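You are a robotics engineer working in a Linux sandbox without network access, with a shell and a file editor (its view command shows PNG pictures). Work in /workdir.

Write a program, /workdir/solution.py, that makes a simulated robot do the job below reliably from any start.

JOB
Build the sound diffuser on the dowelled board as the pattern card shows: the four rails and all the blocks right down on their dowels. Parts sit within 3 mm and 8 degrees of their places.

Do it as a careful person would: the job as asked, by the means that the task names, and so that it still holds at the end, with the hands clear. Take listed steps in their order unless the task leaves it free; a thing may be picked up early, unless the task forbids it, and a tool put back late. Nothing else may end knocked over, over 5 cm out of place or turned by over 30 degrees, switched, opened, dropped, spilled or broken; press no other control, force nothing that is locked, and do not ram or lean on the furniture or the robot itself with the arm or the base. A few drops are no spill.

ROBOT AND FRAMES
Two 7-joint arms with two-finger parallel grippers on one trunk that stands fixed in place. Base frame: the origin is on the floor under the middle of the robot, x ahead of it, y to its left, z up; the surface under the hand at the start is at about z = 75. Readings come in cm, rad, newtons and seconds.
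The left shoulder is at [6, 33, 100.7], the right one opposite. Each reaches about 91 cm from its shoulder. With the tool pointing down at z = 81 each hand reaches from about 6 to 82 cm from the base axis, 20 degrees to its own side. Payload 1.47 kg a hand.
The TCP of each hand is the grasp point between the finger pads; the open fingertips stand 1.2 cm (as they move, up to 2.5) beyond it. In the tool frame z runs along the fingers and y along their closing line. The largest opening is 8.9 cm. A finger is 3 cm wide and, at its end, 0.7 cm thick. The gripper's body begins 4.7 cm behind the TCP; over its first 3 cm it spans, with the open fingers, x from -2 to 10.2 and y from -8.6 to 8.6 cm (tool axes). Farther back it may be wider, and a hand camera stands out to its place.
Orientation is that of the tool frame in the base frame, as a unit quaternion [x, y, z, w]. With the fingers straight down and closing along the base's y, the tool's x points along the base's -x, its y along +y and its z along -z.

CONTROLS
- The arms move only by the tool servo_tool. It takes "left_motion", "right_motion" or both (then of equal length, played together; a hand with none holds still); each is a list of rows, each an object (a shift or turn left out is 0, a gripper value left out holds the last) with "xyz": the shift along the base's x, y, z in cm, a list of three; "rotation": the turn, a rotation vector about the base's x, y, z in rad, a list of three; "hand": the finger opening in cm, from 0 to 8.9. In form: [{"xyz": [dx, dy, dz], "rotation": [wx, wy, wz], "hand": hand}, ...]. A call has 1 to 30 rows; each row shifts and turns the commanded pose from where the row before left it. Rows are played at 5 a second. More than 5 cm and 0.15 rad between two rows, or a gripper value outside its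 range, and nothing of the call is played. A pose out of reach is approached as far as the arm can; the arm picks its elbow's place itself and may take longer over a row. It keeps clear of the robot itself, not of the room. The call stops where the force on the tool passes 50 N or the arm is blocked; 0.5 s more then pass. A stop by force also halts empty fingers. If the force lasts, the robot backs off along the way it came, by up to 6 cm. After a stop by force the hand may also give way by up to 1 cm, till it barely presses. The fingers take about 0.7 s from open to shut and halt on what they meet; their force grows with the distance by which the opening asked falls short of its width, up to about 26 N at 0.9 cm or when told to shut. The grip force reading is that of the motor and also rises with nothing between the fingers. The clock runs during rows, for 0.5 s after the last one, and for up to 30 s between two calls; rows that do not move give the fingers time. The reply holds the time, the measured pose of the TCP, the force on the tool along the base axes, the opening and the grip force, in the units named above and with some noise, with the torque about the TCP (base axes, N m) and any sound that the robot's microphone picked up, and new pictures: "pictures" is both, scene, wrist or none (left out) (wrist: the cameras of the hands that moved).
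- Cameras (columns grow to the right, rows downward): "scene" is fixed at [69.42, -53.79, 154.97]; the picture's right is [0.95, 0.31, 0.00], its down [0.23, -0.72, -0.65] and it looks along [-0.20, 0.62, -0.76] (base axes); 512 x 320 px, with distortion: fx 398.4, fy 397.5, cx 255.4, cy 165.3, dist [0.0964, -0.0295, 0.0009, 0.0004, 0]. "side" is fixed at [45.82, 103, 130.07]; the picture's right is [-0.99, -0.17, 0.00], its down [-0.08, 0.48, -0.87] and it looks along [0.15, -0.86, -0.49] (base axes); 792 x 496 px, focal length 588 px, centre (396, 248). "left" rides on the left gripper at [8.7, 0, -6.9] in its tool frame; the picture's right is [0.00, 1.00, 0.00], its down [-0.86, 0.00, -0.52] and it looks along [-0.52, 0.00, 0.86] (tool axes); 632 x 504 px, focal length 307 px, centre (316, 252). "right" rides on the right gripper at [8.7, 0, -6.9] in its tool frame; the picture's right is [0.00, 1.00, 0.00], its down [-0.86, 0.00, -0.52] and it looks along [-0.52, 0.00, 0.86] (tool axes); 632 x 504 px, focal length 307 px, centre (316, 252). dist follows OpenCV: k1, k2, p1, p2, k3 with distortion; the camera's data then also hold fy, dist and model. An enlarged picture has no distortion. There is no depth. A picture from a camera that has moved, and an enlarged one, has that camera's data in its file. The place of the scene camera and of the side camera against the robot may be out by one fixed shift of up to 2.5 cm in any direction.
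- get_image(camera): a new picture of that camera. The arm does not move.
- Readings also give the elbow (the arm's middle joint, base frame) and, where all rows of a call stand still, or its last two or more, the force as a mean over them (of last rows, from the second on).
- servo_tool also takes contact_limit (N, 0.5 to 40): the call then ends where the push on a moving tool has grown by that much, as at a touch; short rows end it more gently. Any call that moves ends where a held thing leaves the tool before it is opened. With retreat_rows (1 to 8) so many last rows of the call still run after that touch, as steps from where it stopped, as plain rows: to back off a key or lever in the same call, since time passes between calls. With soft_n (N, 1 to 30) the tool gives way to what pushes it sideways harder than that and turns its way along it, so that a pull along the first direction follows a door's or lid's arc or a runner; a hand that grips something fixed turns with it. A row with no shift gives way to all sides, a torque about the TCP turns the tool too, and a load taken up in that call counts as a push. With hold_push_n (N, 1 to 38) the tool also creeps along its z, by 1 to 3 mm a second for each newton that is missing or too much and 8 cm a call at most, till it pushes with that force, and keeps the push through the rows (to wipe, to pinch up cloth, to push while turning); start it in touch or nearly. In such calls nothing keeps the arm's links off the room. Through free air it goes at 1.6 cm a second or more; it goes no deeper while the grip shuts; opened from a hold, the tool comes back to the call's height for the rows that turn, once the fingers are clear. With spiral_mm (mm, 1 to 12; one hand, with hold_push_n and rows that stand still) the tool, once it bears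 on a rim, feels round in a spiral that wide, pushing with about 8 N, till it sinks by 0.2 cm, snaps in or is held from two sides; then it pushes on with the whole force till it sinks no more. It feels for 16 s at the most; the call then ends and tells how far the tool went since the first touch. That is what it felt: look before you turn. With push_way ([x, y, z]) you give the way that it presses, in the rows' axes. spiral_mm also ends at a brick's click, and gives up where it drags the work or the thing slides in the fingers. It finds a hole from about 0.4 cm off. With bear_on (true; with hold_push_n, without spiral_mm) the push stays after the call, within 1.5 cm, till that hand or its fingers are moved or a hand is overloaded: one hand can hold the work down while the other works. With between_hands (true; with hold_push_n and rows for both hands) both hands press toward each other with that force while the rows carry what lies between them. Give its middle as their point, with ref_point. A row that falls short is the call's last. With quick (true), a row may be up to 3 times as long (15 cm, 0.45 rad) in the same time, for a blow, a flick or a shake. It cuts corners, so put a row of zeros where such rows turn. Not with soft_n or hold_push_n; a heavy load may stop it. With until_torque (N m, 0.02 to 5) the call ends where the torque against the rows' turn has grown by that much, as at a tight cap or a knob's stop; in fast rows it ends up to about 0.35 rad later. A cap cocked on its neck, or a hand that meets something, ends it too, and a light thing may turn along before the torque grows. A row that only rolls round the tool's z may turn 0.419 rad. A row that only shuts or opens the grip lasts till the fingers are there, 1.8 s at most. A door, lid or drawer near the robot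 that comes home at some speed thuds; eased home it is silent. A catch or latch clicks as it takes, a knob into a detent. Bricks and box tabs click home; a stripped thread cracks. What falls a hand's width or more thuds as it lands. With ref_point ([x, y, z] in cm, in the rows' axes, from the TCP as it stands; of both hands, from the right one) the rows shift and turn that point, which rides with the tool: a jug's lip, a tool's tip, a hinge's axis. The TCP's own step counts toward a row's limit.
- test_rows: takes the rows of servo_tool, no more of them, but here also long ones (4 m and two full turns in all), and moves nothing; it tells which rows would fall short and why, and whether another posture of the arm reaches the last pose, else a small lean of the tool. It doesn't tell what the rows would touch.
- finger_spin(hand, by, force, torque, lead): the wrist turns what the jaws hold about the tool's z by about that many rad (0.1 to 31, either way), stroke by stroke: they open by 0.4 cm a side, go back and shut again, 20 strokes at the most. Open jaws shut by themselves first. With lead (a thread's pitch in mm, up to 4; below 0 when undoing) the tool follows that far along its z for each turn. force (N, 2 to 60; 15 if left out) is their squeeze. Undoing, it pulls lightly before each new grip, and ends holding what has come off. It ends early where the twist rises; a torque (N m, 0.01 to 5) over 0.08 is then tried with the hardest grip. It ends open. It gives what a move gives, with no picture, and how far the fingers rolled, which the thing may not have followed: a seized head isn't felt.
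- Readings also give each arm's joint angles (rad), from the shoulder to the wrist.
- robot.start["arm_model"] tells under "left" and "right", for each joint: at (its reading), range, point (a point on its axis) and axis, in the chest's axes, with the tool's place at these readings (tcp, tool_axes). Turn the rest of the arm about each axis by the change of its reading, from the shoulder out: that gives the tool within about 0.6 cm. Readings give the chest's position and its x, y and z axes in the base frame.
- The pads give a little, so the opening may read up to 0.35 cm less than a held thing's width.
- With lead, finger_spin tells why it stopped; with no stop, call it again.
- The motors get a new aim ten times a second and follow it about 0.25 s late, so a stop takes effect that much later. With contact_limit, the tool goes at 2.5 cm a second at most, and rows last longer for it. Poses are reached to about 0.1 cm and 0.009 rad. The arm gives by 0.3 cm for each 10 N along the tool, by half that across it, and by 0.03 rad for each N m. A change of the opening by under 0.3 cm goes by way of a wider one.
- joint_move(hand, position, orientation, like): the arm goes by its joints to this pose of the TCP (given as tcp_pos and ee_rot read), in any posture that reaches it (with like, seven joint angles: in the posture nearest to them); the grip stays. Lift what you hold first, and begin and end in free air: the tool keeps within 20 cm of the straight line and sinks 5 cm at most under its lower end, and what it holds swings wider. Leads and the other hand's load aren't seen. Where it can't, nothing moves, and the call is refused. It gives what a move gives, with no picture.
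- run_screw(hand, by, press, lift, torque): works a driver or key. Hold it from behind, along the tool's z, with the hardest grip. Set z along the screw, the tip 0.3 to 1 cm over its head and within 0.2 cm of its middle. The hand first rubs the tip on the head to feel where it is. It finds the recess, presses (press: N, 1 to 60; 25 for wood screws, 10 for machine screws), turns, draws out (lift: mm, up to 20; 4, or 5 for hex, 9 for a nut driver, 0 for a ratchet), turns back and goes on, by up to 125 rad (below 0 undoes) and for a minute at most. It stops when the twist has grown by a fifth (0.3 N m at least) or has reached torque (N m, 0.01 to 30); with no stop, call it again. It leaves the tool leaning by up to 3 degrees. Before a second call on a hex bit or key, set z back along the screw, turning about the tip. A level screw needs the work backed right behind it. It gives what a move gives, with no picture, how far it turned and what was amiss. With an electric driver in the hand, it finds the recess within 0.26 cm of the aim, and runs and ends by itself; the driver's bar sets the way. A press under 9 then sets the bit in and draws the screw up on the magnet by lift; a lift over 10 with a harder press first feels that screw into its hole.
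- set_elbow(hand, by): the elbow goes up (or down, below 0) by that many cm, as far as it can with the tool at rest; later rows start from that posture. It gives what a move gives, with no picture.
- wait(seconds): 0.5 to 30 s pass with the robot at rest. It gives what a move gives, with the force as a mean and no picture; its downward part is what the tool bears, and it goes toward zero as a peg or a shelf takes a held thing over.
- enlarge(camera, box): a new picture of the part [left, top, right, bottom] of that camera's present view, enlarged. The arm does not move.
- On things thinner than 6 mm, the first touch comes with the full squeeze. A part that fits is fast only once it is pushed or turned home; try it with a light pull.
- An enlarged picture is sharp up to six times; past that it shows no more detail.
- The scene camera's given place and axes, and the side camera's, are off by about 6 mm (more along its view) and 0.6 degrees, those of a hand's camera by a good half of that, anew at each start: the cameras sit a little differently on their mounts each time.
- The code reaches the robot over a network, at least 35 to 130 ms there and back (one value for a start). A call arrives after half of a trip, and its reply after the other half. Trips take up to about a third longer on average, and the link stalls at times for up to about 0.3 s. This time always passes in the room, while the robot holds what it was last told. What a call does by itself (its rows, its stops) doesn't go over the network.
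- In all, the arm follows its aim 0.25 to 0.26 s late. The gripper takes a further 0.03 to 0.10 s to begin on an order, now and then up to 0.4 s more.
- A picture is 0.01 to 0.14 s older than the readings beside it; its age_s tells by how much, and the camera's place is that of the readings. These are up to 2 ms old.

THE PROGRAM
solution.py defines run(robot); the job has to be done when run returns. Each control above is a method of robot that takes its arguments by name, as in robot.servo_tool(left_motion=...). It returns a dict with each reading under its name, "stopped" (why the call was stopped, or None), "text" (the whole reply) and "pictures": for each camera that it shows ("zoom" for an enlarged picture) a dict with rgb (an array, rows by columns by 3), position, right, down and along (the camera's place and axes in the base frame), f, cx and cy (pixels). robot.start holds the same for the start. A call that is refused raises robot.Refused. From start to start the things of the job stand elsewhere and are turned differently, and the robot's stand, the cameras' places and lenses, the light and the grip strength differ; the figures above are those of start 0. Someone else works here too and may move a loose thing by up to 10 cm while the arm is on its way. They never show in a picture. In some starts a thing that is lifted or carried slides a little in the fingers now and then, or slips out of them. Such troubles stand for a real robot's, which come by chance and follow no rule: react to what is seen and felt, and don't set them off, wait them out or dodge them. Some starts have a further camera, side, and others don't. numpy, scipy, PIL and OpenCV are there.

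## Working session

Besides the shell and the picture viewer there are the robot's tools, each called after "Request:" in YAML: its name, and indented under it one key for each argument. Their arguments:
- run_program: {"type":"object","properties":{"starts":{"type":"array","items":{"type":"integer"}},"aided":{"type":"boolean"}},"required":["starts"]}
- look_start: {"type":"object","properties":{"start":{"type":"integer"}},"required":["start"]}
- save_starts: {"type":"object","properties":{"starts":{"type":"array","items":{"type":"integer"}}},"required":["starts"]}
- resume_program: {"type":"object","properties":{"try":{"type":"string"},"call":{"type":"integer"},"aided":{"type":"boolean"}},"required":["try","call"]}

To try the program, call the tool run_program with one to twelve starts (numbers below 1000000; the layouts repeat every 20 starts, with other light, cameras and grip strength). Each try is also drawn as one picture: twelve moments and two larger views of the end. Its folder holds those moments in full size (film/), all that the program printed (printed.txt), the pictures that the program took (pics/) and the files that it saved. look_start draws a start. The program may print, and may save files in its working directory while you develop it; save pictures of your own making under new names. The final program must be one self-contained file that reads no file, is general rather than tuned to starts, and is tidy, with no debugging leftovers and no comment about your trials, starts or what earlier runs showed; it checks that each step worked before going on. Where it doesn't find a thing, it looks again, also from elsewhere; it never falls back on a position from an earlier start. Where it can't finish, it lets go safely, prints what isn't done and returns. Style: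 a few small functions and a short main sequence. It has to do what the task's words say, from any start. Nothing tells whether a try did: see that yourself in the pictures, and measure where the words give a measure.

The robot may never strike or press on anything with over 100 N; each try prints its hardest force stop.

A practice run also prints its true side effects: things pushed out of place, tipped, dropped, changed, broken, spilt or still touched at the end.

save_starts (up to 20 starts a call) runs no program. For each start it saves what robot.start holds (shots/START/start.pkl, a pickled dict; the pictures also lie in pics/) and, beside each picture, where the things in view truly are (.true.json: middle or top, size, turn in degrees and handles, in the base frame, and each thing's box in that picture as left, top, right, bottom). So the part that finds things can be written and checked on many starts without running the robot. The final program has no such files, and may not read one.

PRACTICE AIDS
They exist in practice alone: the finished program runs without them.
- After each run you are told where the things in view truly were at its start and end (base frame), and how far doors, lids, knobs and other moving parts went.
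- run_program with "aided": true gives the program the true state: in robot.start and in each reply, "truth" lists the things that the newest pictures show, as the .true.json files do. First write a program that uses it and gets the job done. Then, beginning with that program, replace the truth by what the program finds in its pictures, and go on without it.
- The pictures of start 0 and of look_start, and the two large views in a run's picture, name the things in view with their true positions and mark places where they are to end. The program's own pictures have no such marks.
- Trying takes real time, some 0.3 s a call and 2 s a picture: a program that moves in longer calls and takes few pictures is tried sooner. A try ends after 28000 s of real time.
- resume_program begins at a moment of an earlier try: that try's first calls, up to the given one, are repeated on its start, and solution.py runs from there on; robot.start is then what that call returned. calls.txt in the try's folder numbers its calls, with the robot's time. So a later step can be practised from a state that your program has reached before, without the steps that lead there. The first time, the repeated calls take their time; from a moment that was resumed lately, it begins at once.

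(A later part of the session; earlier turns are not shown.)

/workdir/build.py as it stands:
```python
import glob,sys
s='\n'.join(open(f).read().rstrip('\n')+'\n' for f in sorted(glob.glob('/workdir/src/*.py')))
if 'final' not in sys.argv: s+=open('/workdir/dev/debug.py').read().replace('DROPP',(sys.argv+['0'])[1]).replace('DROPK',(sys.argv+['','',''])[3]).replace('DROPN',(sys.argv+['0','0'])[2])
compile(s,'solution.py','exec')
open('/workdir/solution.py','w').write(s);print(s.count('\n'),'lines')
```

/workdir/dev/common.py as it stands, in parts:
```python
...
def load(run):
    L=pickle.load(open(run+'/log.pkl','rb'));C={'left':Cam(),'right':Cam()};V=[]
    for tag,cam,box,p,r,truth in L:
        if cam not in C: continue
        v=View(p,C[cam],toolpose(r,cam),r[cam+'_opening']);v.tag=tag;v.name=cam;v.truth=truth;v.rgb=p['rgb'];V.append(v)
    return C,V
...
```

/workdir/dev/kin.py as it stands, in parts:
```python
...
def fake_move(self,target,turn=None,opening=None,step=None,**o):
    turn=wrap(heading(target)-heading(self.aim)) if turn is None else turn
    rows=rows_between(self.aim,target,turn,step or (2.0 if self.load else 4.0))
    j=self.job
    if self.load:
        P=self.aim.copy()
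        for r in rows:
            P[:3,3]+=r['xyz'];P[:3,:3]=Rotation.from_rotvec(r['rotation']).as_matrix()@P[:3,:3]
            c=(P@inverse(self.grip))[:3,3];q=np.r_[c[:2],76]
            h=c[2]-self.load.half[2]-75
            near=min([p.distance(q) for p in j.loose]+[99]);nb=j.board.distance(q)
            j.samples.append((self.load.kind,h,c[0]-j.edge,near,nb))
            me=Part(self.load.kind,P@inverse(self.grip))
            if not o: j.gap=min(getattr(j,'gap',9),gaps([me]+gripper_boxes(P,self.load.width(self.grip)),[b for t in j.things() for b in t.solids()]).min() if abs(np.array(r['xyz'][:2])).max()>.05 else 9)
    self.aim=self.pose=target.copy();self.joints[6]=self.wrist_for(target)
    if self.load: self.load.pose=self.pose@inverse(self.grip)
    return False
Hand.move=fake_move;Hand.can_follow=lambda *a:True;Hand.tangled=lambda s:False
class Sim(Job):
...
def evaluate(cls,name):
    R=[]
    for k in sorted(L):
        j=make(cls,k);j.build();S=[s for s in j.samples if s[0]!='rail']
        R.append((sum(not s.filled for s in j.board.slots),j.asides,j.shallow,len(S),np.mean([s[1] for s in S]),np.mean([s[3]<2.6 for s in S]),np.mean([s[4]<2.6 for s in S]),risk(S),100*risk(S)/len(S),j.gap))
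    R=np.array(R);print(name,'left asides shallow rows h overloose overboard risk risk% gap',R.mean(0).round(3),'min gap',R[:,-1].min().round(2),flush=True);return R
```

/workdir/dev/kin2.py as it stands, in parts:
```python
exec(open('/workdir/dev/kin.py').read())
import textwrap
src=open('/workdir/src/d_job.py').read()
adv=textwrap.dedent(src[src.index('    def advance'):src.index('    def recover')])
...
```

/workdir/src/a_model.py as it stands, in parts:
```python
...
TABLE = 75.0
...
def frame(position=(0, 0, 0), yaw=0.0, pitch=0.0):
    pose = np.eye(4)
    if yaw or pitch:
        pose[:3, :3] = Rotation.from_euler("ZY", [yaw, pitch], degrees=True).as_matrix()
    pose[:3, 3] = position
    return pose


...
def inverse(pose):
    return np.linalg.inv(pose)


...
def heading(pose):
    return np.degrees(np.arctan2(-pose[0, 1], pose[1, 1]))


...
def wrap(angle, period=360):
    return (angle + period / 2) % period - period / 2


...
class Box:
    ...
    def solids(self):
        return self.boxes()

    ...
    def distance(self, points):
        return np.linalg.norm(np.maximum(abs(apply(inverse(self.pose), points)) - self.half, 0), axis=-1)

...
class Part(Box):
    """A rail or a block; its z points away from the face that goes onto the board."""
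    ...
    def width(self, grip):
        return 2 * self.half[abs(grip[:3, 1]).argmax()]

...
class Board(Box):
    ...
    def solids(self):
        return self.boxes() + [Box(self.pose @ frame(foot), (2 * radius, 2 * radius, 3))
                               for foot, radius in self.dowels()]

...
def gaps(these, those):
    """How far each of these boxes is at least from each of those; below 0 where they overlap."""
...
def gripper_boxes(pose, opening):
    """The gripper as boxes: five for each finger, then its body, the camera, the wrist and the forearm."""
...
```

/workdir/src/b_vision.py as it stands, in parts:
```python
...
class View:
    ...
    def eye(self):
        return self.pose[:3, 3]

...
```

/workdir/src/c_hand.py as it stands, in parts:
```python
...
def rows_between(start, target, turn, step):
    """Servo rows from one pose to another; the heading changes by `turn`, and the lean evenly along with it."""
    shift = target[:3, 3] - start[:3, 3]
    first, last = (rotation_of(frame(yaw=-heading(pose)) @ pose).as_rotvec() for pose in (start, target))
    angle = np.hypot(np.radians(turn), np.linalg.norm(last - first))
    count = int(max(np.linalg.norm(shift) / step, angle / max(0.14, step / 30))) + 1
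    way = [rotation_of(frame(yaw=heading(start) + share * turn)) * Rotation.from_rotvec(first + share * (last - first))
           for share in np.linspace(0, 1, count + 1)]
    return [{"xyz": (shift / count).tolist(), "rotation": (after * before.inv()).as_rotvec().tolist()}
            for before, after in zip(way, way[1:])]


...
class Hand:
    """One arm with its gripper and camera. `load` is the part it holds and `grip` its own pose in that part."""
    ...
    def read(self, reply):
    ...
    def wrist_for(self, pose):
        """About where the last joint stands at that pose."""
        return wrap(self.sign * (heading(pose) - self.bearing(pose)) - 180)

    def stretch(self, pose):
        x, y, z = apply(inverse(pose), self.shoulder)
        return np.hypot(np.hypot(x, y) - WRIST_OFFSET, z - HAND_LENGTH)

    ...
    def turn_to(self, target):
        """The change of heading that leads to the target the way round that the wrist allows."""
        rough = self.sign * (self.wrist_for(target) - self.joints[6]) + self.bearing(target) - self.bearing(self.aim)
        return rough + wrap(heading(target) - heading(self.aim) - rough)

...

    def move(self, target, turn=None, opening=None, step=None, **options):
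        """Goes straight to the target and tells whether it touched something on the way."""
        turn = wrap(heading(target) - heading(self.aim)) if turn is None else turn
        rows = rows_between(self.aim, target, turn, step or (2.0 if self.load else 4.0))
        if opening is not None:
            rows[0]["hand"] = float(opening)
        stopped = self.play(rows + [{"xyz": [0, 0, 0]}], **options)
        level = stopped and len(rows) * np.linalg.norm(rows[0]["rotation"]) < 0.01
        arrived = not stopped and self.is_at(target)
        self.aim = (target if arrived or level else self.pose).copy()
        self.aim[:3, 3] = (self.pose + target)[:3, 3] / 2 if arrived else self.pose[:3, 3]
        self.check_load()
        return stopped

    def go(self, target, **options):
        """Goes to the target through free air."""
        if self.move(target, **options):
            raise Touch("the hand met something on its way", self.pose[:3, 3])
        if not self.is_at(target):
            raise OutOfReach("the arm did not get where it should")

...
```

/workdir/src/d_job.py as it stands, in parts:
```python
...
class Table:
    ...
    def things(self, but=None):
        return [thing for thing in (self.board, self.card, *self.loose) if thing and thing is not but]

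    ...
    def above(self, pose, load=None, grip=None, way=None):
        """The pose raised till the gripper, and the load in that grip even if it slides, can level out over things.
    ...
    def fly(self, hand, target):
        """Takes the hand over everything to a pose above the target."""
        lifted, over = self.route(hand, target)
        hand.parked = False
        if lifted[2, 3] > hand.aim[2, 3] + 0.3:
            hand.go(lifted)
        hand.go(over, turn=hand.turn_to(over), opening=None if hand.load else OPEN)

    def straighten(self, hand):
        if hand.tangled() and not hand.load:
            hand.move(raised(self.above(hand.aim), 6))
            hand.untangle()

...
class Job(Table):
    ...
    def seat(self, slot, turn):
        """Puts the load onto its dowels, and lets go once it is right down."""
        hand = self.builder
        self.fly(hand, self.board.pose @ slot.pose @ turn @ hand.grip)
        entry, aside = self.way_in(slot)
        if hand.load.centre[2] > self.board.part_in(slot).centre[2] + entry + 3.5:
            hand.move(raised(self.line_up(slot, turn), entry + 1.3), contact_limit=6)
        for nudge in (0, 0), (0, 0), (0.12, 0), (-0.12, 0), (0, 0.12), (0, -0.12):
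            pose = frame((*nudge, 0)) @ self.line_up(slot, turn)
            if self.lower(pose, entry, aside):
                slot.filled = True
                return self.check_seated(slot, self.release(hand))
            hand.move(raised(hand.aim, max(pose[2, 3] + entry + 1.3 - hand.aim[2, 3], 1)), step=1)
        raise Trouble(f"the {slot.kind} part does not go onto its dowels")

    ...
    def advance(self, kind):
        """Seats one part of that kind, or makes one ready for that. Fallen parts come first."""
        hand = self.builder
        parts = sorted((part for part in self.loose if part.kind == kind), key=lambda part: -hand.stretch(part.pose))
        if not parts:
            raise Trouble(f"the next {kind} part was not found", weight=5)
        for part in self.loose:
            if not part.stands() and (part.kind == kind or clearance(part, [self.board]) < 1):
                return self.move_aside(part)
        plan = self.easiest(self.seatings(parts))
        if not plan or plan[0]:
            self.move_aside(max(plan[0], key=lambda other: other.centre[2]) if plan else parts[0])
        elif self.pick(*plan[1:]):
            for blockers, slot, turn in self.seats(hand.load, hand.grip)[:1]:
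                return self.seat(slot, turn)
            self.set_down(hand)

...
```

```bash
cd /workdir && python3 - <<'E'
def sub(f,a,b):
    s=open(f).read();assert s.count(a)==1,(f,a,s.count(a));open(f,'w').write(s.replace(a,b))
H,J='src/c_hand.py','src/d_job.py'
sub(H,'''    shift = target[:3, 3] - start[:3, 3]
    first, last =''','''    shift = target[:3, 3] - start[:3, 3]
    turn = wrap(heading(target) - heading(start)) if turn is None else turn
    first, last =''')
sub(H,'''    def move(self, target, turn=None, opening=None, step=None, **options):
        """Goes straight to the target and tells whether it touched something on the way."""
        turn = wrap(heading(target) - heading(self.aim)) if turn is None else turn
        rows = rows_between(self.aim, target, turn, step or (2.0 if self.load else 4.0))
''','''    def move(self, target, turn=None, opening=None, step=None, via=(), **options):
        """Goes to the target, straight or through other poses, and tells whether it touched something on the way."""
        rows = [row for leg in zip([self.aim, *via], [*via, target])
                for row in rows_between(*leg, turn, step or (2.0 if self.load else 4.0))]
''')
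sub(J,'''    def straighten(self, hand):
''','''    def low_way(self, hand, target, bow):
        """Level poses from over the hand to over the target, bowed away from the robot, that rise only as they must."""
        shares = np.linspace(0, 1, 3 * int(np.linalg.norm((target - hand.aim)[:2, 3]) / 6) + 10)
        places = np.linspace(hand.aim[:3, 3], target[:3, 3], len(shares))
        places[:, 0] += bow * np.sin(np.pi * shares)
        yaws = heading(hand.aim) + shares * hand.turn_to(target)
        way = np.array([self.above(frame(places[i], yaws[i]), hand.load, hand.grip, places[max(i - 3, 0):i + 4, :2])
                        for i in range(0, len(shares), 3)])
        way[:, 2, 3] = [min(way[:i + 1, 2, 3].max(), way[i:, 2, 3].max()) for i in range(len(way))]
        return way

    def carry(self, hand, target):
        """Takes an upright load to a pose above the target, keeping it low and away from the table's near edge."""
        ways = []
        for bow in 0, 3, 6, 9:
            way = self.low_way(hand, target, bow)
            heights = way[:, 2, 3] - hand.grip[2, 3] - hand.load.half[2] - TABLE
            overshoots = np.maximum(heights - (way[:, 0, 3] - self.room.min_bound[0]), 0)
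            if not bow or (all(map(hand.reaches, way)) and self.room.find_simplex(way[1:, :2, 3]).min() >= 0):
                ways.append((bow + heights.sum() + 10 * overshoots.sum(), way))
        lifted, *via, over = min(ways, key=lambda one: one[0])[1]
        hand.go(lifted)
        hand.go(over, via=via)

    def straighten(self, hand):
''')
sub(J,'''        self.fly(hand, self.board.pose @ slot.pose @ turn @ hand.grip)
''','''        self.carry(hand, self.board.pose @ slot.pose @ turn @ hand.grip)
''')
sub(J,'''        """Seats one part of that kind, or makes one ready for that. Fallen parts come first."""
        hand = self.builder
        parts = sorted((part for part in self.loose if part.kind == kind), key=lambda part: -hand.stretch(part.pose))
''','''        """Seats one part of that kind, or makes one ready for that: fallen parts first, then those near the board."""
        hand, parts = self.builder, [part for part in self.loose if part.kind == kind]
        parts.sort(key=lambda part: self.board.distance(part.centre))
''')
E
cat > dev/kin5.py <<'E'
# kinematic check of the real source: rows are integrated, gaps to all known things measured
exec(open('/workdir/dev/kin.py').read().replace('Hand.move=fake_move;',''))
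TH=np.linspace(-1.5,1.5,31)
def risk(S):
    r=0
    for kind,h,edge,near,nb in S:
        if kind=='rail' or h<1: continue
        on=min(near,nb)<2.6
        dmax=min(1.1*h,14)+3*on;p=.9 if on else .5
        r+=0.48*p*np.clip((dmax-edge/np.cos(TH))/(dmax/2),0,1).mean()
    return r
X=dict(step=0,rot=0,rows=0,wrist=0,stretch=0,end=0)
def play(self,rows,**o):
    j=self.job;P=self.aim.copy();path=[P.copy()]
    for r in rows:
        P[:3,3]+=r.get('xyz',0);P[:3,:3]=Rotation.from_rotvec(r.get('rotation',(0,0,0))).as_matrix()@P[:3,:3];path.append(P.copy())
        X['step']=max(X['step'],np.linalg.norm(r['xyz']));X['rot']=max(X['rot'],np.linalg.norm(r.get('rotation',0)))
        if self.load and 'rotation' in r:
            c=(P@inverse(self.grip))[:3,3];q=np.r_[c[:2],76]
            j.samples.append((self.load.kind,c[2]-self.load.half[2]-75,c[0]-j.edge,min([p.distance(q) for p in j.loose]+[99]),j.board.distance(q)))
            X['wrist']=max(X['wrist'],abs(self.wrist_for(P)));X['stretch']=max(X['stretch'],self.stretch(P));X['rows']=max(X['rows'],len(rows))
            if not o and abs(np.array(r['xyz'][:2])).max()>.05:
                Q=P.copy();Q[:3,3]=np.mean([p[:3,3] for p in path[-3:]],0)
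                for M in P,Q:
                    j.gap=min(getattr(j,'gap',9),gaps([Part(self.load.kind,M@inverse(self.grip))]+gripper_boxes(M,self.load.width(self.grip)),[b for t in j.things() for b in t.solids()]).min())
    self.pose=P;self.joints[6]=self.wrist_for(P);self.opening=9
    if self.load: self.load.pose=P@inverse(self.grip)
    return False
Hand.play=play
t=time.time();R=evaluate(Sim,'source');print(R[:,7].round(1),R[:,-1].round(1),X,time.time()-t)
E
python3 dev/kin5.py
```

```text
source left asides shallow rows h overloose overboard risk risk% gap [  0.      5.737   3.    562.579  11.32    0.032   0.327   5.472   0.979   3.128] min gap 2.63
[ 4.7  3.2  6.5  7.3  8.5  5.5  3.3  3.3  5.7  5.3  6.4  3.4  6.8  2.7  6.3  3.7 12.9  0.8  7.7] [2.9 3.3 3.6 3.  3.1 3.1 3.  3.4 2.7 3.2 3.2 3.8 3.3 2.7 3.  3.  2.6 3.1 3.3] {'step': np.float64(3.994657186848824), 'rot': np.float64(0.13997840248934254), 'rows': 44, 'wrist': np.float64(151.820066356734), 'stretch': np.float64(62.98255027355349), 'end': 0} 71.9231333732605
```

```bash
cd /workdir && sed -i "s/exec(open('\/workdir\/dev\/kin.py').read().replace('Hand.move=fake_move;',''))/exec(open('\/workdir\/dev\/kin.py').read().replace('Hand.move=fake_move;','').replace('s.fly(hand,T)','s.carry(hand,T)'))/" dev/kin5.py && python3 dev/kin5.py
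```

```text
source left asides shallow rows h overloose overboard risk risk% gap [  0.      5.737   3.    600.368  10.185   0.038   0.342   1.635   0.272   2.499] min gap 2.07
[1.8 1.  2.  2.1 3.1 1.5 1.3 1.4 1.9 2.2 0.6 1.3 1.1 1.4 1.8 1.  2.9 0.5 2.1] [2.9 2.4 2.1 2.4 2.5 3.1 2.7 2.2 2.7 2.7 2.6 2.6 2.3 2.6 2.5 2.5 2.1 2.1 2.4] {'step': np.float64(3.9837442349859833), 'rot': np.float64(0.13998249762596196), 'rows': 49, 'wrist': np.float64(151.82006635673403), 'stretch': np.float64(62.70919169031173), 'end': 0} 119.6891393661499
```

```bash
cd /workdir && python3 build.py final && awk 'length>120' solution.py | wc -l && diff final_030.py solution.py
```

```text
1547 lines
0
750a751
>     turn = wrap(heading(target) - heading(start)) if turn is None else turn
840,843c841,844
<     def move(self, target, turn=None, opening=None, step=None, **options):
<         """Goes straight to the target and tells whether it touched something on the way."""
<         turn = wrap(heading(target) - heading(self.aim)) if turn is None else turn
<         rows = rows_between(self.aim, target, turn, step or (2.0 if self.load else 4.0))
---
>     def move(self, target, turn=None, opening=None, step=None, via=(), **options):
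>         """Goes to the target, straight or through other poses, and tells whether it touched something on the way."""
>         rows = [row for leg in zip([self.aim, *via], [*via, target])
>                 for row in rows_between(*leg, turn, step or (2.0 if self.load else 4.0))]
1032a1034,1057
>     def low_way(self, hand, target, bow):
>         """Level poses from over the hand to over the target, bowed away from the robot, that rise only as they must."""
>         shares = np.linspace(0, 1, 3 * int(np.linalg.norm((target - hand.aim)[:2, 3]) / 6) + 10)
>         places = np.linspace(hand.aim[:3, 3], target[:3, 3], len(shares))
>         places[:, 0] += bow * np.sin(np.pi * shares)
>         yaws = heading(hand.aim) + shares * hand.turn_to(target)
>         way = np.array([self.above(frame(places[i], yaws[i]), hand.load, hand.grip, places[max(i - 3, 0):i + 4, :2])
>                         for i in range(0, len(shares), 3)])
>         way[:, 2, 3] = [min(way[:i + 1, 2, 3].max(), way[i:, 2, 3].max()) for i in range(len(way))]
>         return way
> 
>     def carry(self, hand, target):
>         """Takes an upright load to a pose above the target, keeping it low and away from the table's near edge."""
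>         ways = []
>         for bow in 0, 3, 6, 9:
>             way = self.low_way(hand, target, bow)
>             heights = way[:, 2, 3] - hand.grip[2, 3] - hand.load.half[2] - TABLE
>             overshoots = np.maximum(heights - (way[:, 0, 3] - self.room.min_bound[0]), 0)
>             if not bow or (all(map(hand.reaches, way)) and self.room.find_simplex(way[1:, :2, 3]).min() >= 0):
>                 ways.append((bow + heights.sum() + 10 * overshoots.sum(), way))
>         lifted, *via, over = min(ways, key=lambda one: one[0])[1]
>         hand.go(lifted)
>         hand.go(over, via=via)
> 
1434c1459
<         self.fly(hand, self.board.pose @ slot.pose @ turn @ hand.grip)
---
>         self.carry(hand, self.board.pose @ slot.pose @ turn @ hand.grip)
1455,1457c1480,1482
<         """Seats one part of that kind, or makes one ready for that. Fallen parts come first."""
<         hand = self.builder
<         parts = sorted((part for part in self.loose if part.kind == kind), key=lambda part: -hand.stretch(part.pose))
---
>         """Seats one part of that kind, or makes one ready for that: fallen parts first, then those near the board."""
>         hand, parts = self.builder, [part for part in self.loose if part.kind == kind]
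>         parts.sort(key=lambda part: self.board.distance(part.centre))
```

Request:
run_program:
  starts: [123]

```text
start 123: the program ran to its end; ended at 1119 s after 576 calls; force stops 0; side effects: none; picture: runs/031_start123/film.png
truly, at the start (base frame, cm): dowelled board middle [54.9, 24.7, 76.7], turned -88.0 degrees; edge rail middle [56.9, 42.5, 76.3], turned 5.0 degrees; edge rail middle [56.8, 37.8, 76.3], turned 0.0 degrees; edge rail middle [62.9, 9.2, 76.3], turned 3.0 degrees; edge rail middle [59.4, 3.9, 76.3], turned 3.0 degrees; short diffuser block middle [41.2, 55.8, 77.5], turned -71.0 degrees; short diffuser block middle [41.8, 45.3, 77.5], turned -64.0 degrees; short diffuser block middle [42.5, 0.0, 77.5], turned -65.0 degrees; short diffuser block middle [43.5, -13.4, 77.5], turned -78.0 degrees; middle diffuser block middle [50.1, 58.3, 78.8], turned -59.0 degrees; middle diffuser block middle [39.7, 36.9, 78.8], turned -87.0 degrees; middle diffuser block middle [53.8, -3.2, 78.8], turned -95.0 degrees; middle diffuser block middle [51.5, -12.5, 78.8], turned -62.0 degrees; long diffuser block middle [58.4, 56.0, 80.0], turned -82.0 degrees; long diffuser block middle [64.5, 49.5, 80.0], turned -79.0 degrees; long diffuser block middle [60.6, -3.9, 80.0], turned -92.0 degrees
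truly, at the end (base frame, cm): dowelled board middle [54.9, 24.7, 76.7], turned -87.0 degrees; edge rail middle [53.6, 34.1, 78.1], turned 3.0 degrees; edge rail middle [64.3, 25.9, 78.1], turned -87.0 degrees; edge rail middle [45.4, 23.4, 78.1], turned 93.0 degrees; edge rail middle [56.1, 15.2, 78.1], turned -178.0 degrees; short diffuser block middle [57.1, 22.6, 79.3], turned 3.0 degrees; short diffuser block middle [48.3, 26.5, 79.3], turned 2.0 degrees; short diffuser block middle [52.4, 31.0, 79.3], turned 3.0 degrees; short diffuser block middle [48.7, 17.9, 79.3], turned 93.0 degrees; middle diffuser block middle [56.9, 26.9, 80.5], turned -87.0 degrees; middle diffuser block middle [61.6, 18.5, 80.5], turned 93.0 degrees; middle diffuser block middle [52.8, 22.4, 80.5], turned 93.0 degrees; middle diffuser block middle [48.1, 30.8, 80.5], turned 93.0 degrees; long diffuser block middle [56.7, 31.2, 81.8], turned -177.0 degrees; long diffuser block middle [53.0, 18.1, 81.8], turned 93.0 degrees; long diffuser block middle [48.5, 22.2, 81.8], turned 93.0 degrees
the cream part slipped out of the fingers
the cream part slipped out of the fingers
the brown part slipped out of the fingers
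The diffuser is built.
```

```bash
cd /workdir && cp solution.py final_031.py && cp -r src src_031 && cat dev/end028.py dev/measure4.py
```

```text
import glob,cv2,numpy as np
T=[];S=[]
for s in range(110,120):
    F=sorted(glob.glob(f'runs/028_start{s}/pics/*.png'),key=lambda f:int(f.split('/')[-1].split('_')[0]))
    im=cv2.imread(F[-1]);print(s,F[-1],im.shape)
    g=(255*(np.clip(im/np.percentile(im,99.5),0,1))**.75).astype(np.uint8)
    cv2.putText(g,str(s),(10,40),0,1.3,(0,255,255),2);T.append(g)
    f=sorted(glob.glob(f'runs/028_start{s}/film/*.png'))[-1];im=cv2.imread(f)
    g=(255*(np.clip(im/np.percentile(im,99.5),0,1))**.75).astype(np.uint8)
    cv2.putText(g,str(s),(10,40),0,1.3,(0,255,255),2);S.append(g)
cv2.imwrite('/tmp/e028_a.png',np.vstack([np.hstack(T[0:3]),np.hstack(T[3:6])]))
cv2.imwrite('/tmp/e028_b.png',np.vstack([np.hstack(T[6:8]),np.hstack(T[8:10])]))
S+= [np.zeros_like(S[0])]*2
cv2.imwrite('/tmp/e028_s.png',np.vstack([np.hstack(S[i:i+3]) for i in range(0,12,3)]))
exec(open('/workdir/dev/common.py').read())
K=dict(c='cream',o='orange',t='teal',b='brown')
CAM=np.eye(4);CAM[:3,:3]=np.diag([-1,1,-1])@np.array([[0,1,0],[-.857,0,-.515],[-.515,0,.857]]).T;CAM[:3,3]=(-8.7,0,6.9)
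def vw(f,c):
    p=json.load(open(f[:-3]+'json'));p['rgb']=cv2.imread(f)[...,::-1];v=View(p,c,frame((0,0,300)),5)
    hand=v.given@inverse(CAM);v.in_front=gripper_boxes(hand,5.3)[:-3];v.hand=hand;return v
for s in map(int,sys.argv[1:]):
    t=[t for t in truth_of(s) if 'board' in t['name'] and 'dowel' in t['name']][0]
    x,y=t['centre'][:2];a=t['yaw'];a=wrap(a+90,90)-90
    b=Board(frame((x,y,75.9),a+90));b.lay_out([[K[c] for c in r] for r in "ctco tobc bcot obtb".split()])
    F=sorted(glob.glob(f'/workdir/runs/028_start{s}/pics/*_left.png'),key=lambda f:int(f.split('/')[-1].split('_')[0]))
    F=[f for f in F if not f.split('/')[-1].startswith('000')]
    c=Cam();V=[vw(f,c) for f in F[:5]];q0=fit_mount(c,b,V,[],ON_TABLE)
    for sl in b.slots: sl.filled=True
    p0=b.pose.copy();last=vw(F[-1],c);q=refine(b,[last],[],ON_TABLE,(.3,.3,.02));q=refine(b,[last],[],ON_TABLE,(.3,.3,.02))
    print(s,f'cal {q0:.2f} end {q:.2f} board moved {np.linalg.norm(b.pose[:2,3]-p0[:2,3])*10:.1f} mm',flush=True)
    out=[]
    for i,sl in enumerate([sl for sl in b.slots if sl.kind=='brown']):
        part=b.part_in(sl)
        for f in F[::-1][:60]:
            v=vw(f,c)
            if np.linalg.norm(v.hand[:2,3]-part.centre[:2])<1:
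                sl.filled=False
                q=refine(part,[v],[],np.eye(6)[[2,5]],(.5,.1));e=inverse(b.part_in(sl).pose)@part.pose
                out.append(f'b{i}: dz {e[2,3]*10:+.1f}mm {heading(e):+.0f}d q{q:.2f}');sl.filled=True;break
    print('    ',*out,sep=' | ')
    for kind in 'brown','teal':
        out=[]
        for sl in b.slots:
            if sl.kind==kind:
                part=b.part_in(sl);sl.filled=False
                if match(part,[last],[b])[1]>=20:
                    refine(part,[last],[b],np.eye(6)[:3],(.08,.08,.5));e=inverse(b.part_in(sl).pose)@part.pose;out.append((e[:3,3]*10).round(1))
                sl.filled=True
        print('    last picture',kind,*out,flush=True)
```

Request:
run_program:
  starts: [130,131,132,133,134,135,136,137,138,139]

```text
start 130: the simulator could not run this start; take another

start 131: the simulator could not run this start; take another

start 132: the simulator could not run this start; take another

start 133: the simulator could not run this start; take another

start 134: the simulator could not run this start; take another

start 135: the simulator could not run this start; take another

start 136: the simulator could not run this start; take another

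start 137: the simulator could not run this start; take another

start 138: the simulator could not run this start; take another

start 139: the simulator could not run this start; take another
```

```bash
cd /workdir; df -h /workdir /tmp | cat; du -sh runs; ls -d runs/03[1-9]*; ls -la runs/032* 2>/dev/null | head -20; cmp solution.py final_031.py && echo same; free -m; ps aux --sort=-%cpu | head -5 | cut -c1-160
```

```text
Filesystem      Size  Used Avail Use% Mounted on
/dev/vda        252G  2.1G   80G   3% /
/dev/vda        252G  2.1G   80G   3% /
540M	runs
runs/031_start123
runs/032_start130
runs/032_start131
runs/032_start132
runs/032_start133
runs/032_start134
runs/032_start135
runs/032_start136
runs/032_start137
runs/032_start138
runs/032_start139
runs/032_start130:
total 100
drwxr-xr-x   4 agent agent  4096 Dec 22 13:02 .
drwxr-xr-x 117 agent agent  4096 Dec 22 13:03 ..
drwxr-xr-x   2 agent agent 12288 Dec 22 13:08 .link
drwxr-xr-x   2 agent agent  4096 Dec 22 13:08 pics
-rw-r--r--   1 agent agent     0 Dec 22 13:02 printed.txt
-rw-r--r--   1 agent agent 76497 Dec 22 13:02 solution.py

runs/032_start131:
total 104
drwxr-xr-x   4 agent agent  4096 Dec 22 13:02 .
drwxr-xr-x 117 agent agent  4096 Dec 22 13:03 ..
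drwxr-xr-x   2 agent agent 12288 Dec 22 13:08 .link
drwxr-xr-x   2 agent agent  4096 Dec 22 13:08 pics
-rw-r--r--   1 agent agent    34 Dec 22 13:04 printed.txt
-rw-r--r--   1 agent agent 76497 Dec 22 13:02 solution.py

runs/032_start132:
total 100
same
               total        used        free      shared  buff/cache   available
Mem:            3984         313        3451          13         445        3671
Swap:              0           0           0
USER       PID %CPU %MEM    VSZ   RSS TTY      STAT START   TIME COMMAND
root      2340  0.7  0.0      0     0 ?        I    13:02   0:02 [kdamond.0]
root         1  0.4  0.3  66368 14064 ?        S<Ll 12:19   0:12 /process_api --firecracker-init --addr 0.0.0.0:2024 --max-ws-buffer-size 32768 --block-local-co
root      2162  0.0  0.0      0     0 ?        I    12:58   0:00 [kworker/0:0-virtio_vsock]
```

Request:
run_program:
  starts: [140,141]

```text
start 140: the program ran to its end; ended at 1538 s after 824 calls; force stops 0; side effects: none; picture: runs/033_start140/film.png
truly, at the start (base frame, cm): dowelled board middle [55.8, 18.0, 76.7], turned -96.0 degrees; edge rail middle [55.0, 36.6, 76.3], turned -3.0 degrees; edge rail middle [56.8, 32.8, 76.3], turned 0.0 degrees; edge rail middle [55.7, 4.0, 76.3], turned -1.0 degrees; edge rail middle [60.1, -2.0, 76.3], turned -7.0 degrees; short diffuser block middle [50.7, 56.8, 77.5], turned -81.0 degrees; short diffuser block middle [41.0, 41.9, 77.5], turned -90.0 degrees; short diffuser block middle [40.3, -0.3, 77.5], turned -112.0 degrees; short diffuser block middle [45.9, -17.2, 77.5], turned -83.0 degrees; middle diffuser block middle [58.9, 56.3, 78.8], turned -64.0 degrees; middle diffuser block middle [52.0, 44.2, 78.8], turned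 -93.0 degrees; middle diffuser block middle [49.8, -8.0, 78.8], turned -81.0 degrees; middle diffuser block middle [53.7, -19.8, 78.8], turned -124.0 degrees; long diffuser block middle [64.7, 42.2, 80.0], turned -85.0 degrees; long diffuser block middle [58.1, 44.5, 80.0], turned -81.0 degrees; long diffuser block middle [57.9, -9.1, 80.0], turned -89.0 degrees
truly, at the end (base frame, cm): dowelled board middle [55.8, 18.0, 76.7], turned -96.0 degrees; edge rail middle [55.6, 8.5, 78.1], turned -6.0 degrees; edge rail middle [65.3, 17.8, 78.1], turned -96.0 degrees; edge rail middle [46.2, 18.2, 78.1], turned -96.0 degrees; edge rail middle [56.0, 27.5, 78.1], turned -6.0 degrees; short diffuser block middle [48.7, 12.3, 79.3], turned -7.0 degrees; short diffuser block middle [54.3, 24.7, 79.3], turned -96.0 degrees; short diffuser block middle [49.6, 20.8, 79.3], turned -7.0 degrees; short diffuser block middle [57.7, 15.7, 79.3], turned -6.0 degrees; middle diffuser block middle [58.1, 19.9, 80.5], turned -96.0 degrees; middle diffuser block middle [61.5, 10.9, 80.5], turned 84.0 degrees; middle diffuser block middle [53.4, 16.1, 80.5], turned 84.0 degrees; middle diffuser block middle [50.0, 25.1, 80.5], turned -96.0 degrees; long diffuser block middle [58.6, 24.2, 81.8], turned 174.0 degrees; long diffuser block middle [49.1, 16.6, 81.8], turned 84.0 degrees; long diffuser block middle [53.0, 11.8, 81.8], turned -97.0 degrees
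the rail part slipped out of the fingers
the cream part slipped out of the fingers
the cream part slipped out of the fingers
the orange part slipped out of the fingers
the orange part slipped out of the fingers
the teal part slipped out of the fingers
the teal part slipped out of the fingers
The diffuser is built.

start 141: the program ran to its end; ended at 949 s after 505 calls; force stops 0; side effects: none; picture: runs/033_start141/film.png
truly, at the start (base frame, cm): dowelled board middle [49.9, 22.8, 76.7], turned -100.0 degrees; edge rail middle [48.4, 42.8, 76.3], turned -11.0 degrees; edge rail middle [48.1, 37.6, 76.3], turned 2.0 degrees; edge rail middle [47.9, 8.0, 76.3], turned -2.0 degrees; edge rail middle [51.1, 3.1, 76.3], turned 6.0 degrees; short diffuser block middle [38.7, 60.1, 77.5], turned -104.0 degrees; short diffuser block middle [34.6, 46.2, 77.5], turned -86.0 degrees; short diffuser block middle [37.2, -0.3, 77.5], turned -74.0 degrees; short diffuser block middle [36.3, -7.9, 77.5], turned -73.0 degrees; middle diffuser block middle [46.3, 62.4, 78.8], turned 53.0 degrees; middle diffuser block middle [45.0, 51.7, 78.8], turned -66.0 degrees; middle diffuser block middle [45.8, -2.9, 78.8], turned -69.0 degrees; middle diffuser block middle [48.6, -13.5, 78.8], turned 144.0 degrees; long diffuser block middle [53.9, 59.2, 80.0], turned -93.0 degrees; long diffuser block middle [53.4, 51.0, 80.0], turned -125.0 degrees; long diffuser block middle [56.7, -3.8, 80.0], turned -117.0 degrees
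truly, at the end (base frame, cm): dowelled board middle [50.0, 22.8, 76.7], turned -100.0 degrees; edge rail middle [49.2, 13.3, 78.1], turned -10.0 degrees; edge rail middle [40.5, 23.6, 78.1], turned 80.0 degrees; edge rail middle [59.4, 22.0, 78.1], turned 80.0 degrees; edge rail middle [50.7, 32.3, 78.1], turned 170.0 degrees; short diffuser block middle [42.5, 17.5, 79.3], turned 170.0 degrees; short diffuser block middle [48.9, 29.5, 79.3], turned -99.0 degrees; short diffuser block middle [44.0, 26.0, 79.3], turned 81.0 degrees; short diffuser block middle [51.7, 20.3, 79.3], turned 170.0 degrees; middle diffuser block middle [47.5, 21.0, 80.5], turned -99.0 degrees; middle diffuser block middle [52.4, 24.5, 80.5], turned 170.0 degrees; middle diffuser block middle [55.3, 15.3, 80.5], turned 171.0 degrees; middle diffuser block middle [44.7, 30.2, 80.5], turned 170.0 degrees; long diffuser block middle [56.7, 23.8, 81.8], turned 80.0 degrees; long diffuser block middle [43.2, 21.7, 81.8], turned 80.0 degrees; long diffuser block middle [53.1, 28.8, 81.8], turned -99.0 degrees
the fingers missed the part
The diffuser is built.
```

```bash
cd /workdir; for r in runs/032*; do echo "$r: $(ls $r/pics | wc -l) files; $(cat $r/printed.txt | tr '\n' ';')"; done
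cat > dev/ends.py <<'E'
import glob,cv2,sys,numpy as np
def tile(f,s):
    im=cv2.imread(f);g=(255*(np.clip(im/np.percentile(im,99.5),0,1))**.75).astype(np.uint8)
    g=cv2.resize(g,(int(g.shape[1]*400/g.shape[0]),400),interpolation=cv2.INTER_AREA);cv2.putText(g,str(s),(10,40),0,1.2,(0,255,255),2);return g
R=[]
for s in sys.argv[2:]:
    run=sorted(glob.glob(f'runs/*_start{s}'))[-1]
    F=sorted(glob.glob(run+'/pics/*.png'),key=lambda f:int(f.split('/')[-1].split('_')[0]))
    R.append(np.hstack([tile(sorted(glob.glob(run+'/film/*.png'))[-1],s),tile(F[-1],s)]))
cv2.imwrite(sys.argv[1],np.vstack(R))
E
python3 dev/ends.py pics/ends_033.png 123 140 141
sed -e "s#glob.glob(f'/workdir/runs/028_start{s}/pics/\*_left.png')#glob.glob(sorted(glob.glob(f'/workdir/runs/*_start{s}'))[-1]+'/pics/*_left.png')#" dev/measure4.py > dev/measure5.py; python3 dev/measure5.py 123 140 141
```

```text
runs/032_start130: 102 files; 
runs/032_start131: 116 files; the hand met something on its way;
runs/032_start132: 98 files; 
runs/032_start133: 102 files; 
runs/032_start134: 102 files; 
runs/032_start135: 100 files; the fingers missed the part;
runs/032_start136: 116 files; the rail part slipped out of the fingers;the hand met something on its way;
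runs/032_start137: 98 files; 
runs/032_start138: 104 files; the arm did not get where it should;
runs/032_start139: 96 files; 
123 cal 0.96 end 0.67 board moved 1.4 mm
     | b0: dz -1.9mm +3d q0.48 | b1: dz -1.6mm +5d q0.48 | b2: dz -2.8mm -0d q0.51 | b3: dz -1.5mm -0d q0.49
    last picture brown [-0.6  0.2 -3.4] [ 0.2  0.3 -1.3] [-0.2  0.2 -1.8]
    last picture teal [-0.6  0.2 -3.1] [ 1.2  0.1 -3.7] [ 0.2 -0.  -1.5] [-0.2  0.5 -1.5]
140 cal 0.96 end 0.66 board moved 0.2 mm
     | b0: dz -2.0mm +2d q0.49 | b1: dz -1.8mm +3d q0.50 | b2: dz -2.0mm -0d q0.48 | b3: dz -1.3mm -2d q0.46
    last picture brown [-0.3  0.3 -2.2] [1.3 0.4 0.2] [-0.   0.1 -1.2] [-0.4  0.6 -2.2]
    last picture teal [ 0.1  0.1 -2.1] [ 0.2  0.3 -2.2] [ 0.   0.8 -2.2] [-0.2  0.3 -2.1]
141 cal 0.96 end 0.69 board moved 0.7 mm
     | b0: dz -1.1mm -1d q0.50 | b1: dz -1.3mm +4d q0.49 | b2: dz -1.9mm +5d q0.34 | b3: dz -1.6mm -1d q0.45
    last picture brown [-1.   0.5 -2.5] [-0.2  0.2 -1.2] [-0.4  0.2 -2. ]
    last picture teal [-0.7  0.2 -1.7] [ 1.2  0.  -3.6] [-0.4  0.  -2.1] [-0.8  0.2 -3.4]
```

View /workdir/pics/ends_033.png

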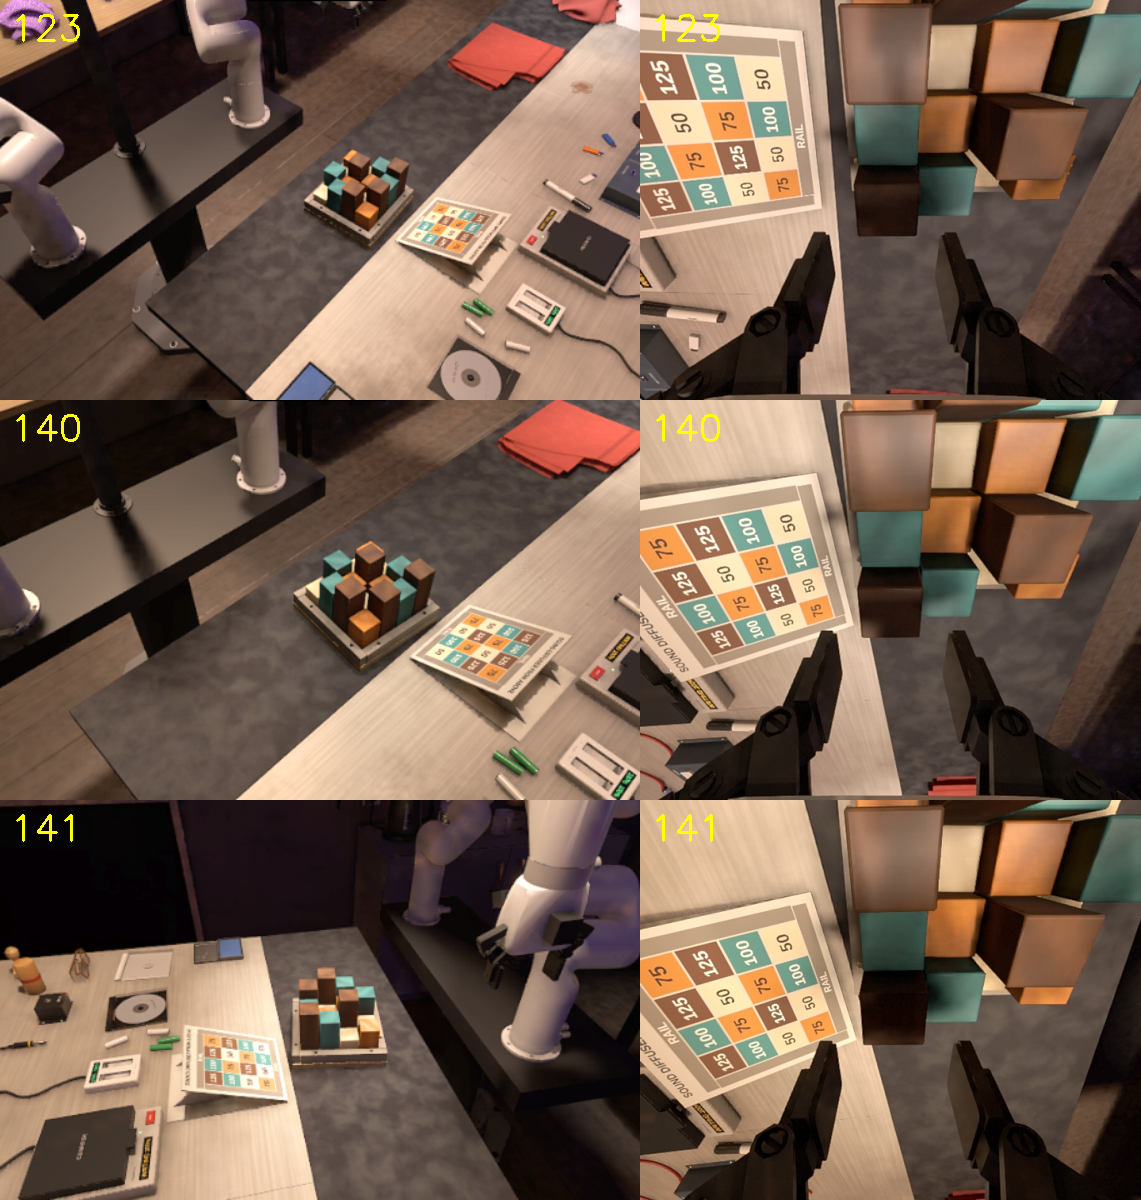

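```bash
cd /workdir && cat > dev/seq.py <<'E'
exec(open('/workdir/dev/common.py').read())
CAM=np.eye(4);CAM[:3,:3]=np.diag([-1,1,-1])@np.array([[0,1,0],[-.857,0,-.515],[-.515,0,.857]]).T;CAM[:3,3]=(-8.7,0,6.9)
for run in sys.argv[1:]:
    F=sorted(glob.glob(f'/workdir/runs/{run}/pics/*.png'),key=lambda f:int(f.split('/')[-1].split('_')[0]));out=[]
    for f in F:
        n=f.split('/')[-1][:-4]
        if n.startswith('000') or int(n[:3])<14: continue
        p=json.load(open(f[:-3]+'json'));G=frame(p['position']);G[:3,:3]=np.array([p['right'],p['down'],p['along']]).T;h=G@inverse(CAM)
        out.append(f"{n[:5]} {h[:3,3].round(0).astype(int).tolist()} {heading(h):.0f}/{np.degrees(np.arccos(min(h[2,2],1))):.0f}")
    print(run,' | '.join(out))
E
python3 dev/seq.py 032_start131 032_start136 032_start138
```

```text
032_start131 016_l [62, 19, 103] 180/31 | 018_l [45, 55, 108] -90/0 | 021_l [57, 37, 108] -90/0 | 024_l [57, 45, 108] 90/0 | 026_l [45, 31, 108] 90/0 | 030_r [45, -29, 108] 90/0 | 032_r [57, -11, 108] 90/0 | 035_r [57, -19, 108] -90/0 | 037_r [45, -5, 108] -90/0 | 042_l [52, 0, 92] 2/0 | 051_l [50, 23, 86] 180/0 | 053_l [51, 23, 83] 180/0 | 063_l [51, 23, 92] 180/0 | 066_l [52, 28, 92] -173/0 | 073_l [52, 24, 108] 90/0 | 075_l [37, 28, 108] -180/25 | 077_l [47, 28, 108] -180/20 | 079_l [58, 28, 108] 180/5 | 082_l [52, 32, 108] -90/0 | 086_l [47, 27, 92] -173/0 | 094_l [52, 4, 86] -0/0 | 096_l [52, 4, 83] -0/0 | 105_l [52, 4, 92] -0/0 | 108_l [60, 38, 93] 161/0 | 116_l [59, 45, 91] 161/0 | 122_l [59, 45, 92] 161/0 | 125_l [58, 33, 92] -180/0 | 132_l [42, 12, 87] -91/0 | 135_l [42, 12, 84] -91/0 | 144_l [42, 12, 92] -90/0 | 147_l [50, -7, 93] 82/45 | 155_l [56, 32, 96] -143/45 | 161_l [56, 31, 93] -143/41 | 164_l [50, -6, 92] -8/0 | 171_l [61, 12, 89] 89/0 | 173_l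 [61, 12, 84] 90/0 | 182_l [61, 12, 92] 90/0 | 185_l [40, 39, 92] -156/0 | 192_l [45, 15, 87] 180/0 | 194_l [45, 15, 85] 180/0 | 203_l [45, 15, 92] 180/0 | 206_l [42, -18, 92] 5/0 | 213_l [49, 20, 90] 90/0 | 215_l [49, 19, 87] 90/0 | 224_l [49, 19, 92] 90/0 | 227_l [38, 50, 92] 93/0 | 234_l [54, 11, 90] -90/0 | 236_l [54, 11, 84] -90/0 | 244_l [54, 11, 92] -91/0 | 249_l [38, -24, 92] -4/0
032_start136 014_l [60, 24, 103] -180/31 | 016_l [43, 60, 108] -90/0 | 019_l [56, 42, 108] -90/0 | 022_l [55, 50, 108] 90/0 | 024_l [44, 36, 108] 90/0 | 028_r [43, -24, 108] 90/0 | 030_r [55, -6, 108] 90/0 | 033_r [55, -14, 108] -90/0 | 035_r [43, 0, 108] -90/0 | 040_l [53, 3, 93] -3/0 | 051_l [53, -1, 108] 90/0 | 053_l [38, 3, 108] 180/25 | 055_l [47, 3, 108] 180/20 | 058_l [59, 3, 108] 180/5 | 060_l [53, 7, 108] -90/0 | 065_r [61, 3, 93] -8/0 | 074_r [42, 6, 105] -52/90 | 080_r [42, 6, 106] -52/91 | 085_l [39, 0, 100] -142/75 | 093_l [35, 5, 93] -97/15 | 099_l [35, 5, 93] -97/18 | 102_l [50, 33, 93] -180/0 | 108_l [50, 29, 108] 90/0 | 110_l [35, 32, 108] -180/25 | 113_l [44, 33, 108] 180/20 | 115_l [56, 32, 108] 180/5 | 117_l [50, 36, 108] -90/0 | 120_l [53, 32, 93] 180/0 | 127_l [40, 18, 86] -98/0 | 130_l [40, 18, 83] -97/0 | 138_l [40, 18, 93] -97/0 | 142_l [35, 3, 93] 83/0 | 149_l [59, 17, 89] 83/0 | 151_l [59, 17, 83] 83/0 | 160_l [59, 17, 93] 83/0 | 163_l [51, 37, 93] -177/0 | 170_l [50, 27, 87] 172/0 | 172_l [50, 27, 85] 172/0 | 181_l [50, 27, 93] 173/0 | 184_l [50, -1, 93] -2/0 | 191_l [49, 8, 91] 172/0 | 193_l [49, 8, 85] 173/0 | 202_l [49, 8, 93] 173/0 | 205_l [38, -6, 93] -0/0 | 212_l [43, 21, 87] 172/0 | 214_l [43, 21, 85] 172/0 | 223_l [43, 21, 93] 172/0 | 226_l [37, 45, 93] -13/0 | 234_l [48, 24, 90] 82/0 | 236_l [48, 24, 87] 82/1
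032_start138 016_l [53, 20, 103] -180/31 | 018_l [36, 56, 108] -90/0 | 021_l [48, 38, 108] -90/0 | 024_l [48, 46, 108] 90/0 | 026_l [36, 32, 108] 90/0 | 030_r [36, -28, 108] 90/0 | 032_r [48, -10, 108] 90/0 | 035_r [48, -18, 108] -90/0 | 037_r [36, -4, 108] -90/0 | 042_l [39, 28, 92] -175/0 | 050_l [32, 13, 86] -93/0 | 053_l [32, 13, 83] -92/0 | 063_l [32, 13, 92] -93/0 | 068_l [36, -3, 92] 1/0 | 076_l [51, 14, 88] 87/0 | 078_l [51, 14, 83] 87/0 | 087_l [51, 14, 92] 87/0 | 091_l [36, 35, 92] 175/0 | 098_l [39, 23, 93] 178/0 | 101_l [39, 23, 85] 178/0 | 110_l [39, 23, 92] 178/0 | 113_l [37, -11, 92] -177/0 | 122_l [37, 32, 90] -177/0 | 127_l [37, 32, 92] -177/1 | 131_l [38, -7, 92] 1/0 | 138_l [42, 4, 87] -3/0 | 140_l [42, 4, 84] -3/0 | 149_l [42, 4, 92] -3/0 | 152_l [24, 30, 92] 90/0 | 161_l [27, -14, 92] 17/0 | 168_l [40, 20, 87] 88/0 | 170_l [40, 20, 85] 88/1 | 179_l [40, 20, 92] 88/0 | 183_l [28, 47, 92] -3/0 | 190_l [35, 16, 90] 178/0 | 192_l [35, 16, 87] 177/1 | 201_l [35, 16, 92] 177/0 | 205_l [28, -23, 92] 15/0 | 213_l [44, 11, 88] -92/0 | 215_l [44, 12, 84] -92/0 | 223_l [44, 12, 92] -92/0 | 228_r [24, 30, 92] 0/0 | 236_r [36, -4, 90] -1/0 | 241_r [36, -4, 92] -1/1
```

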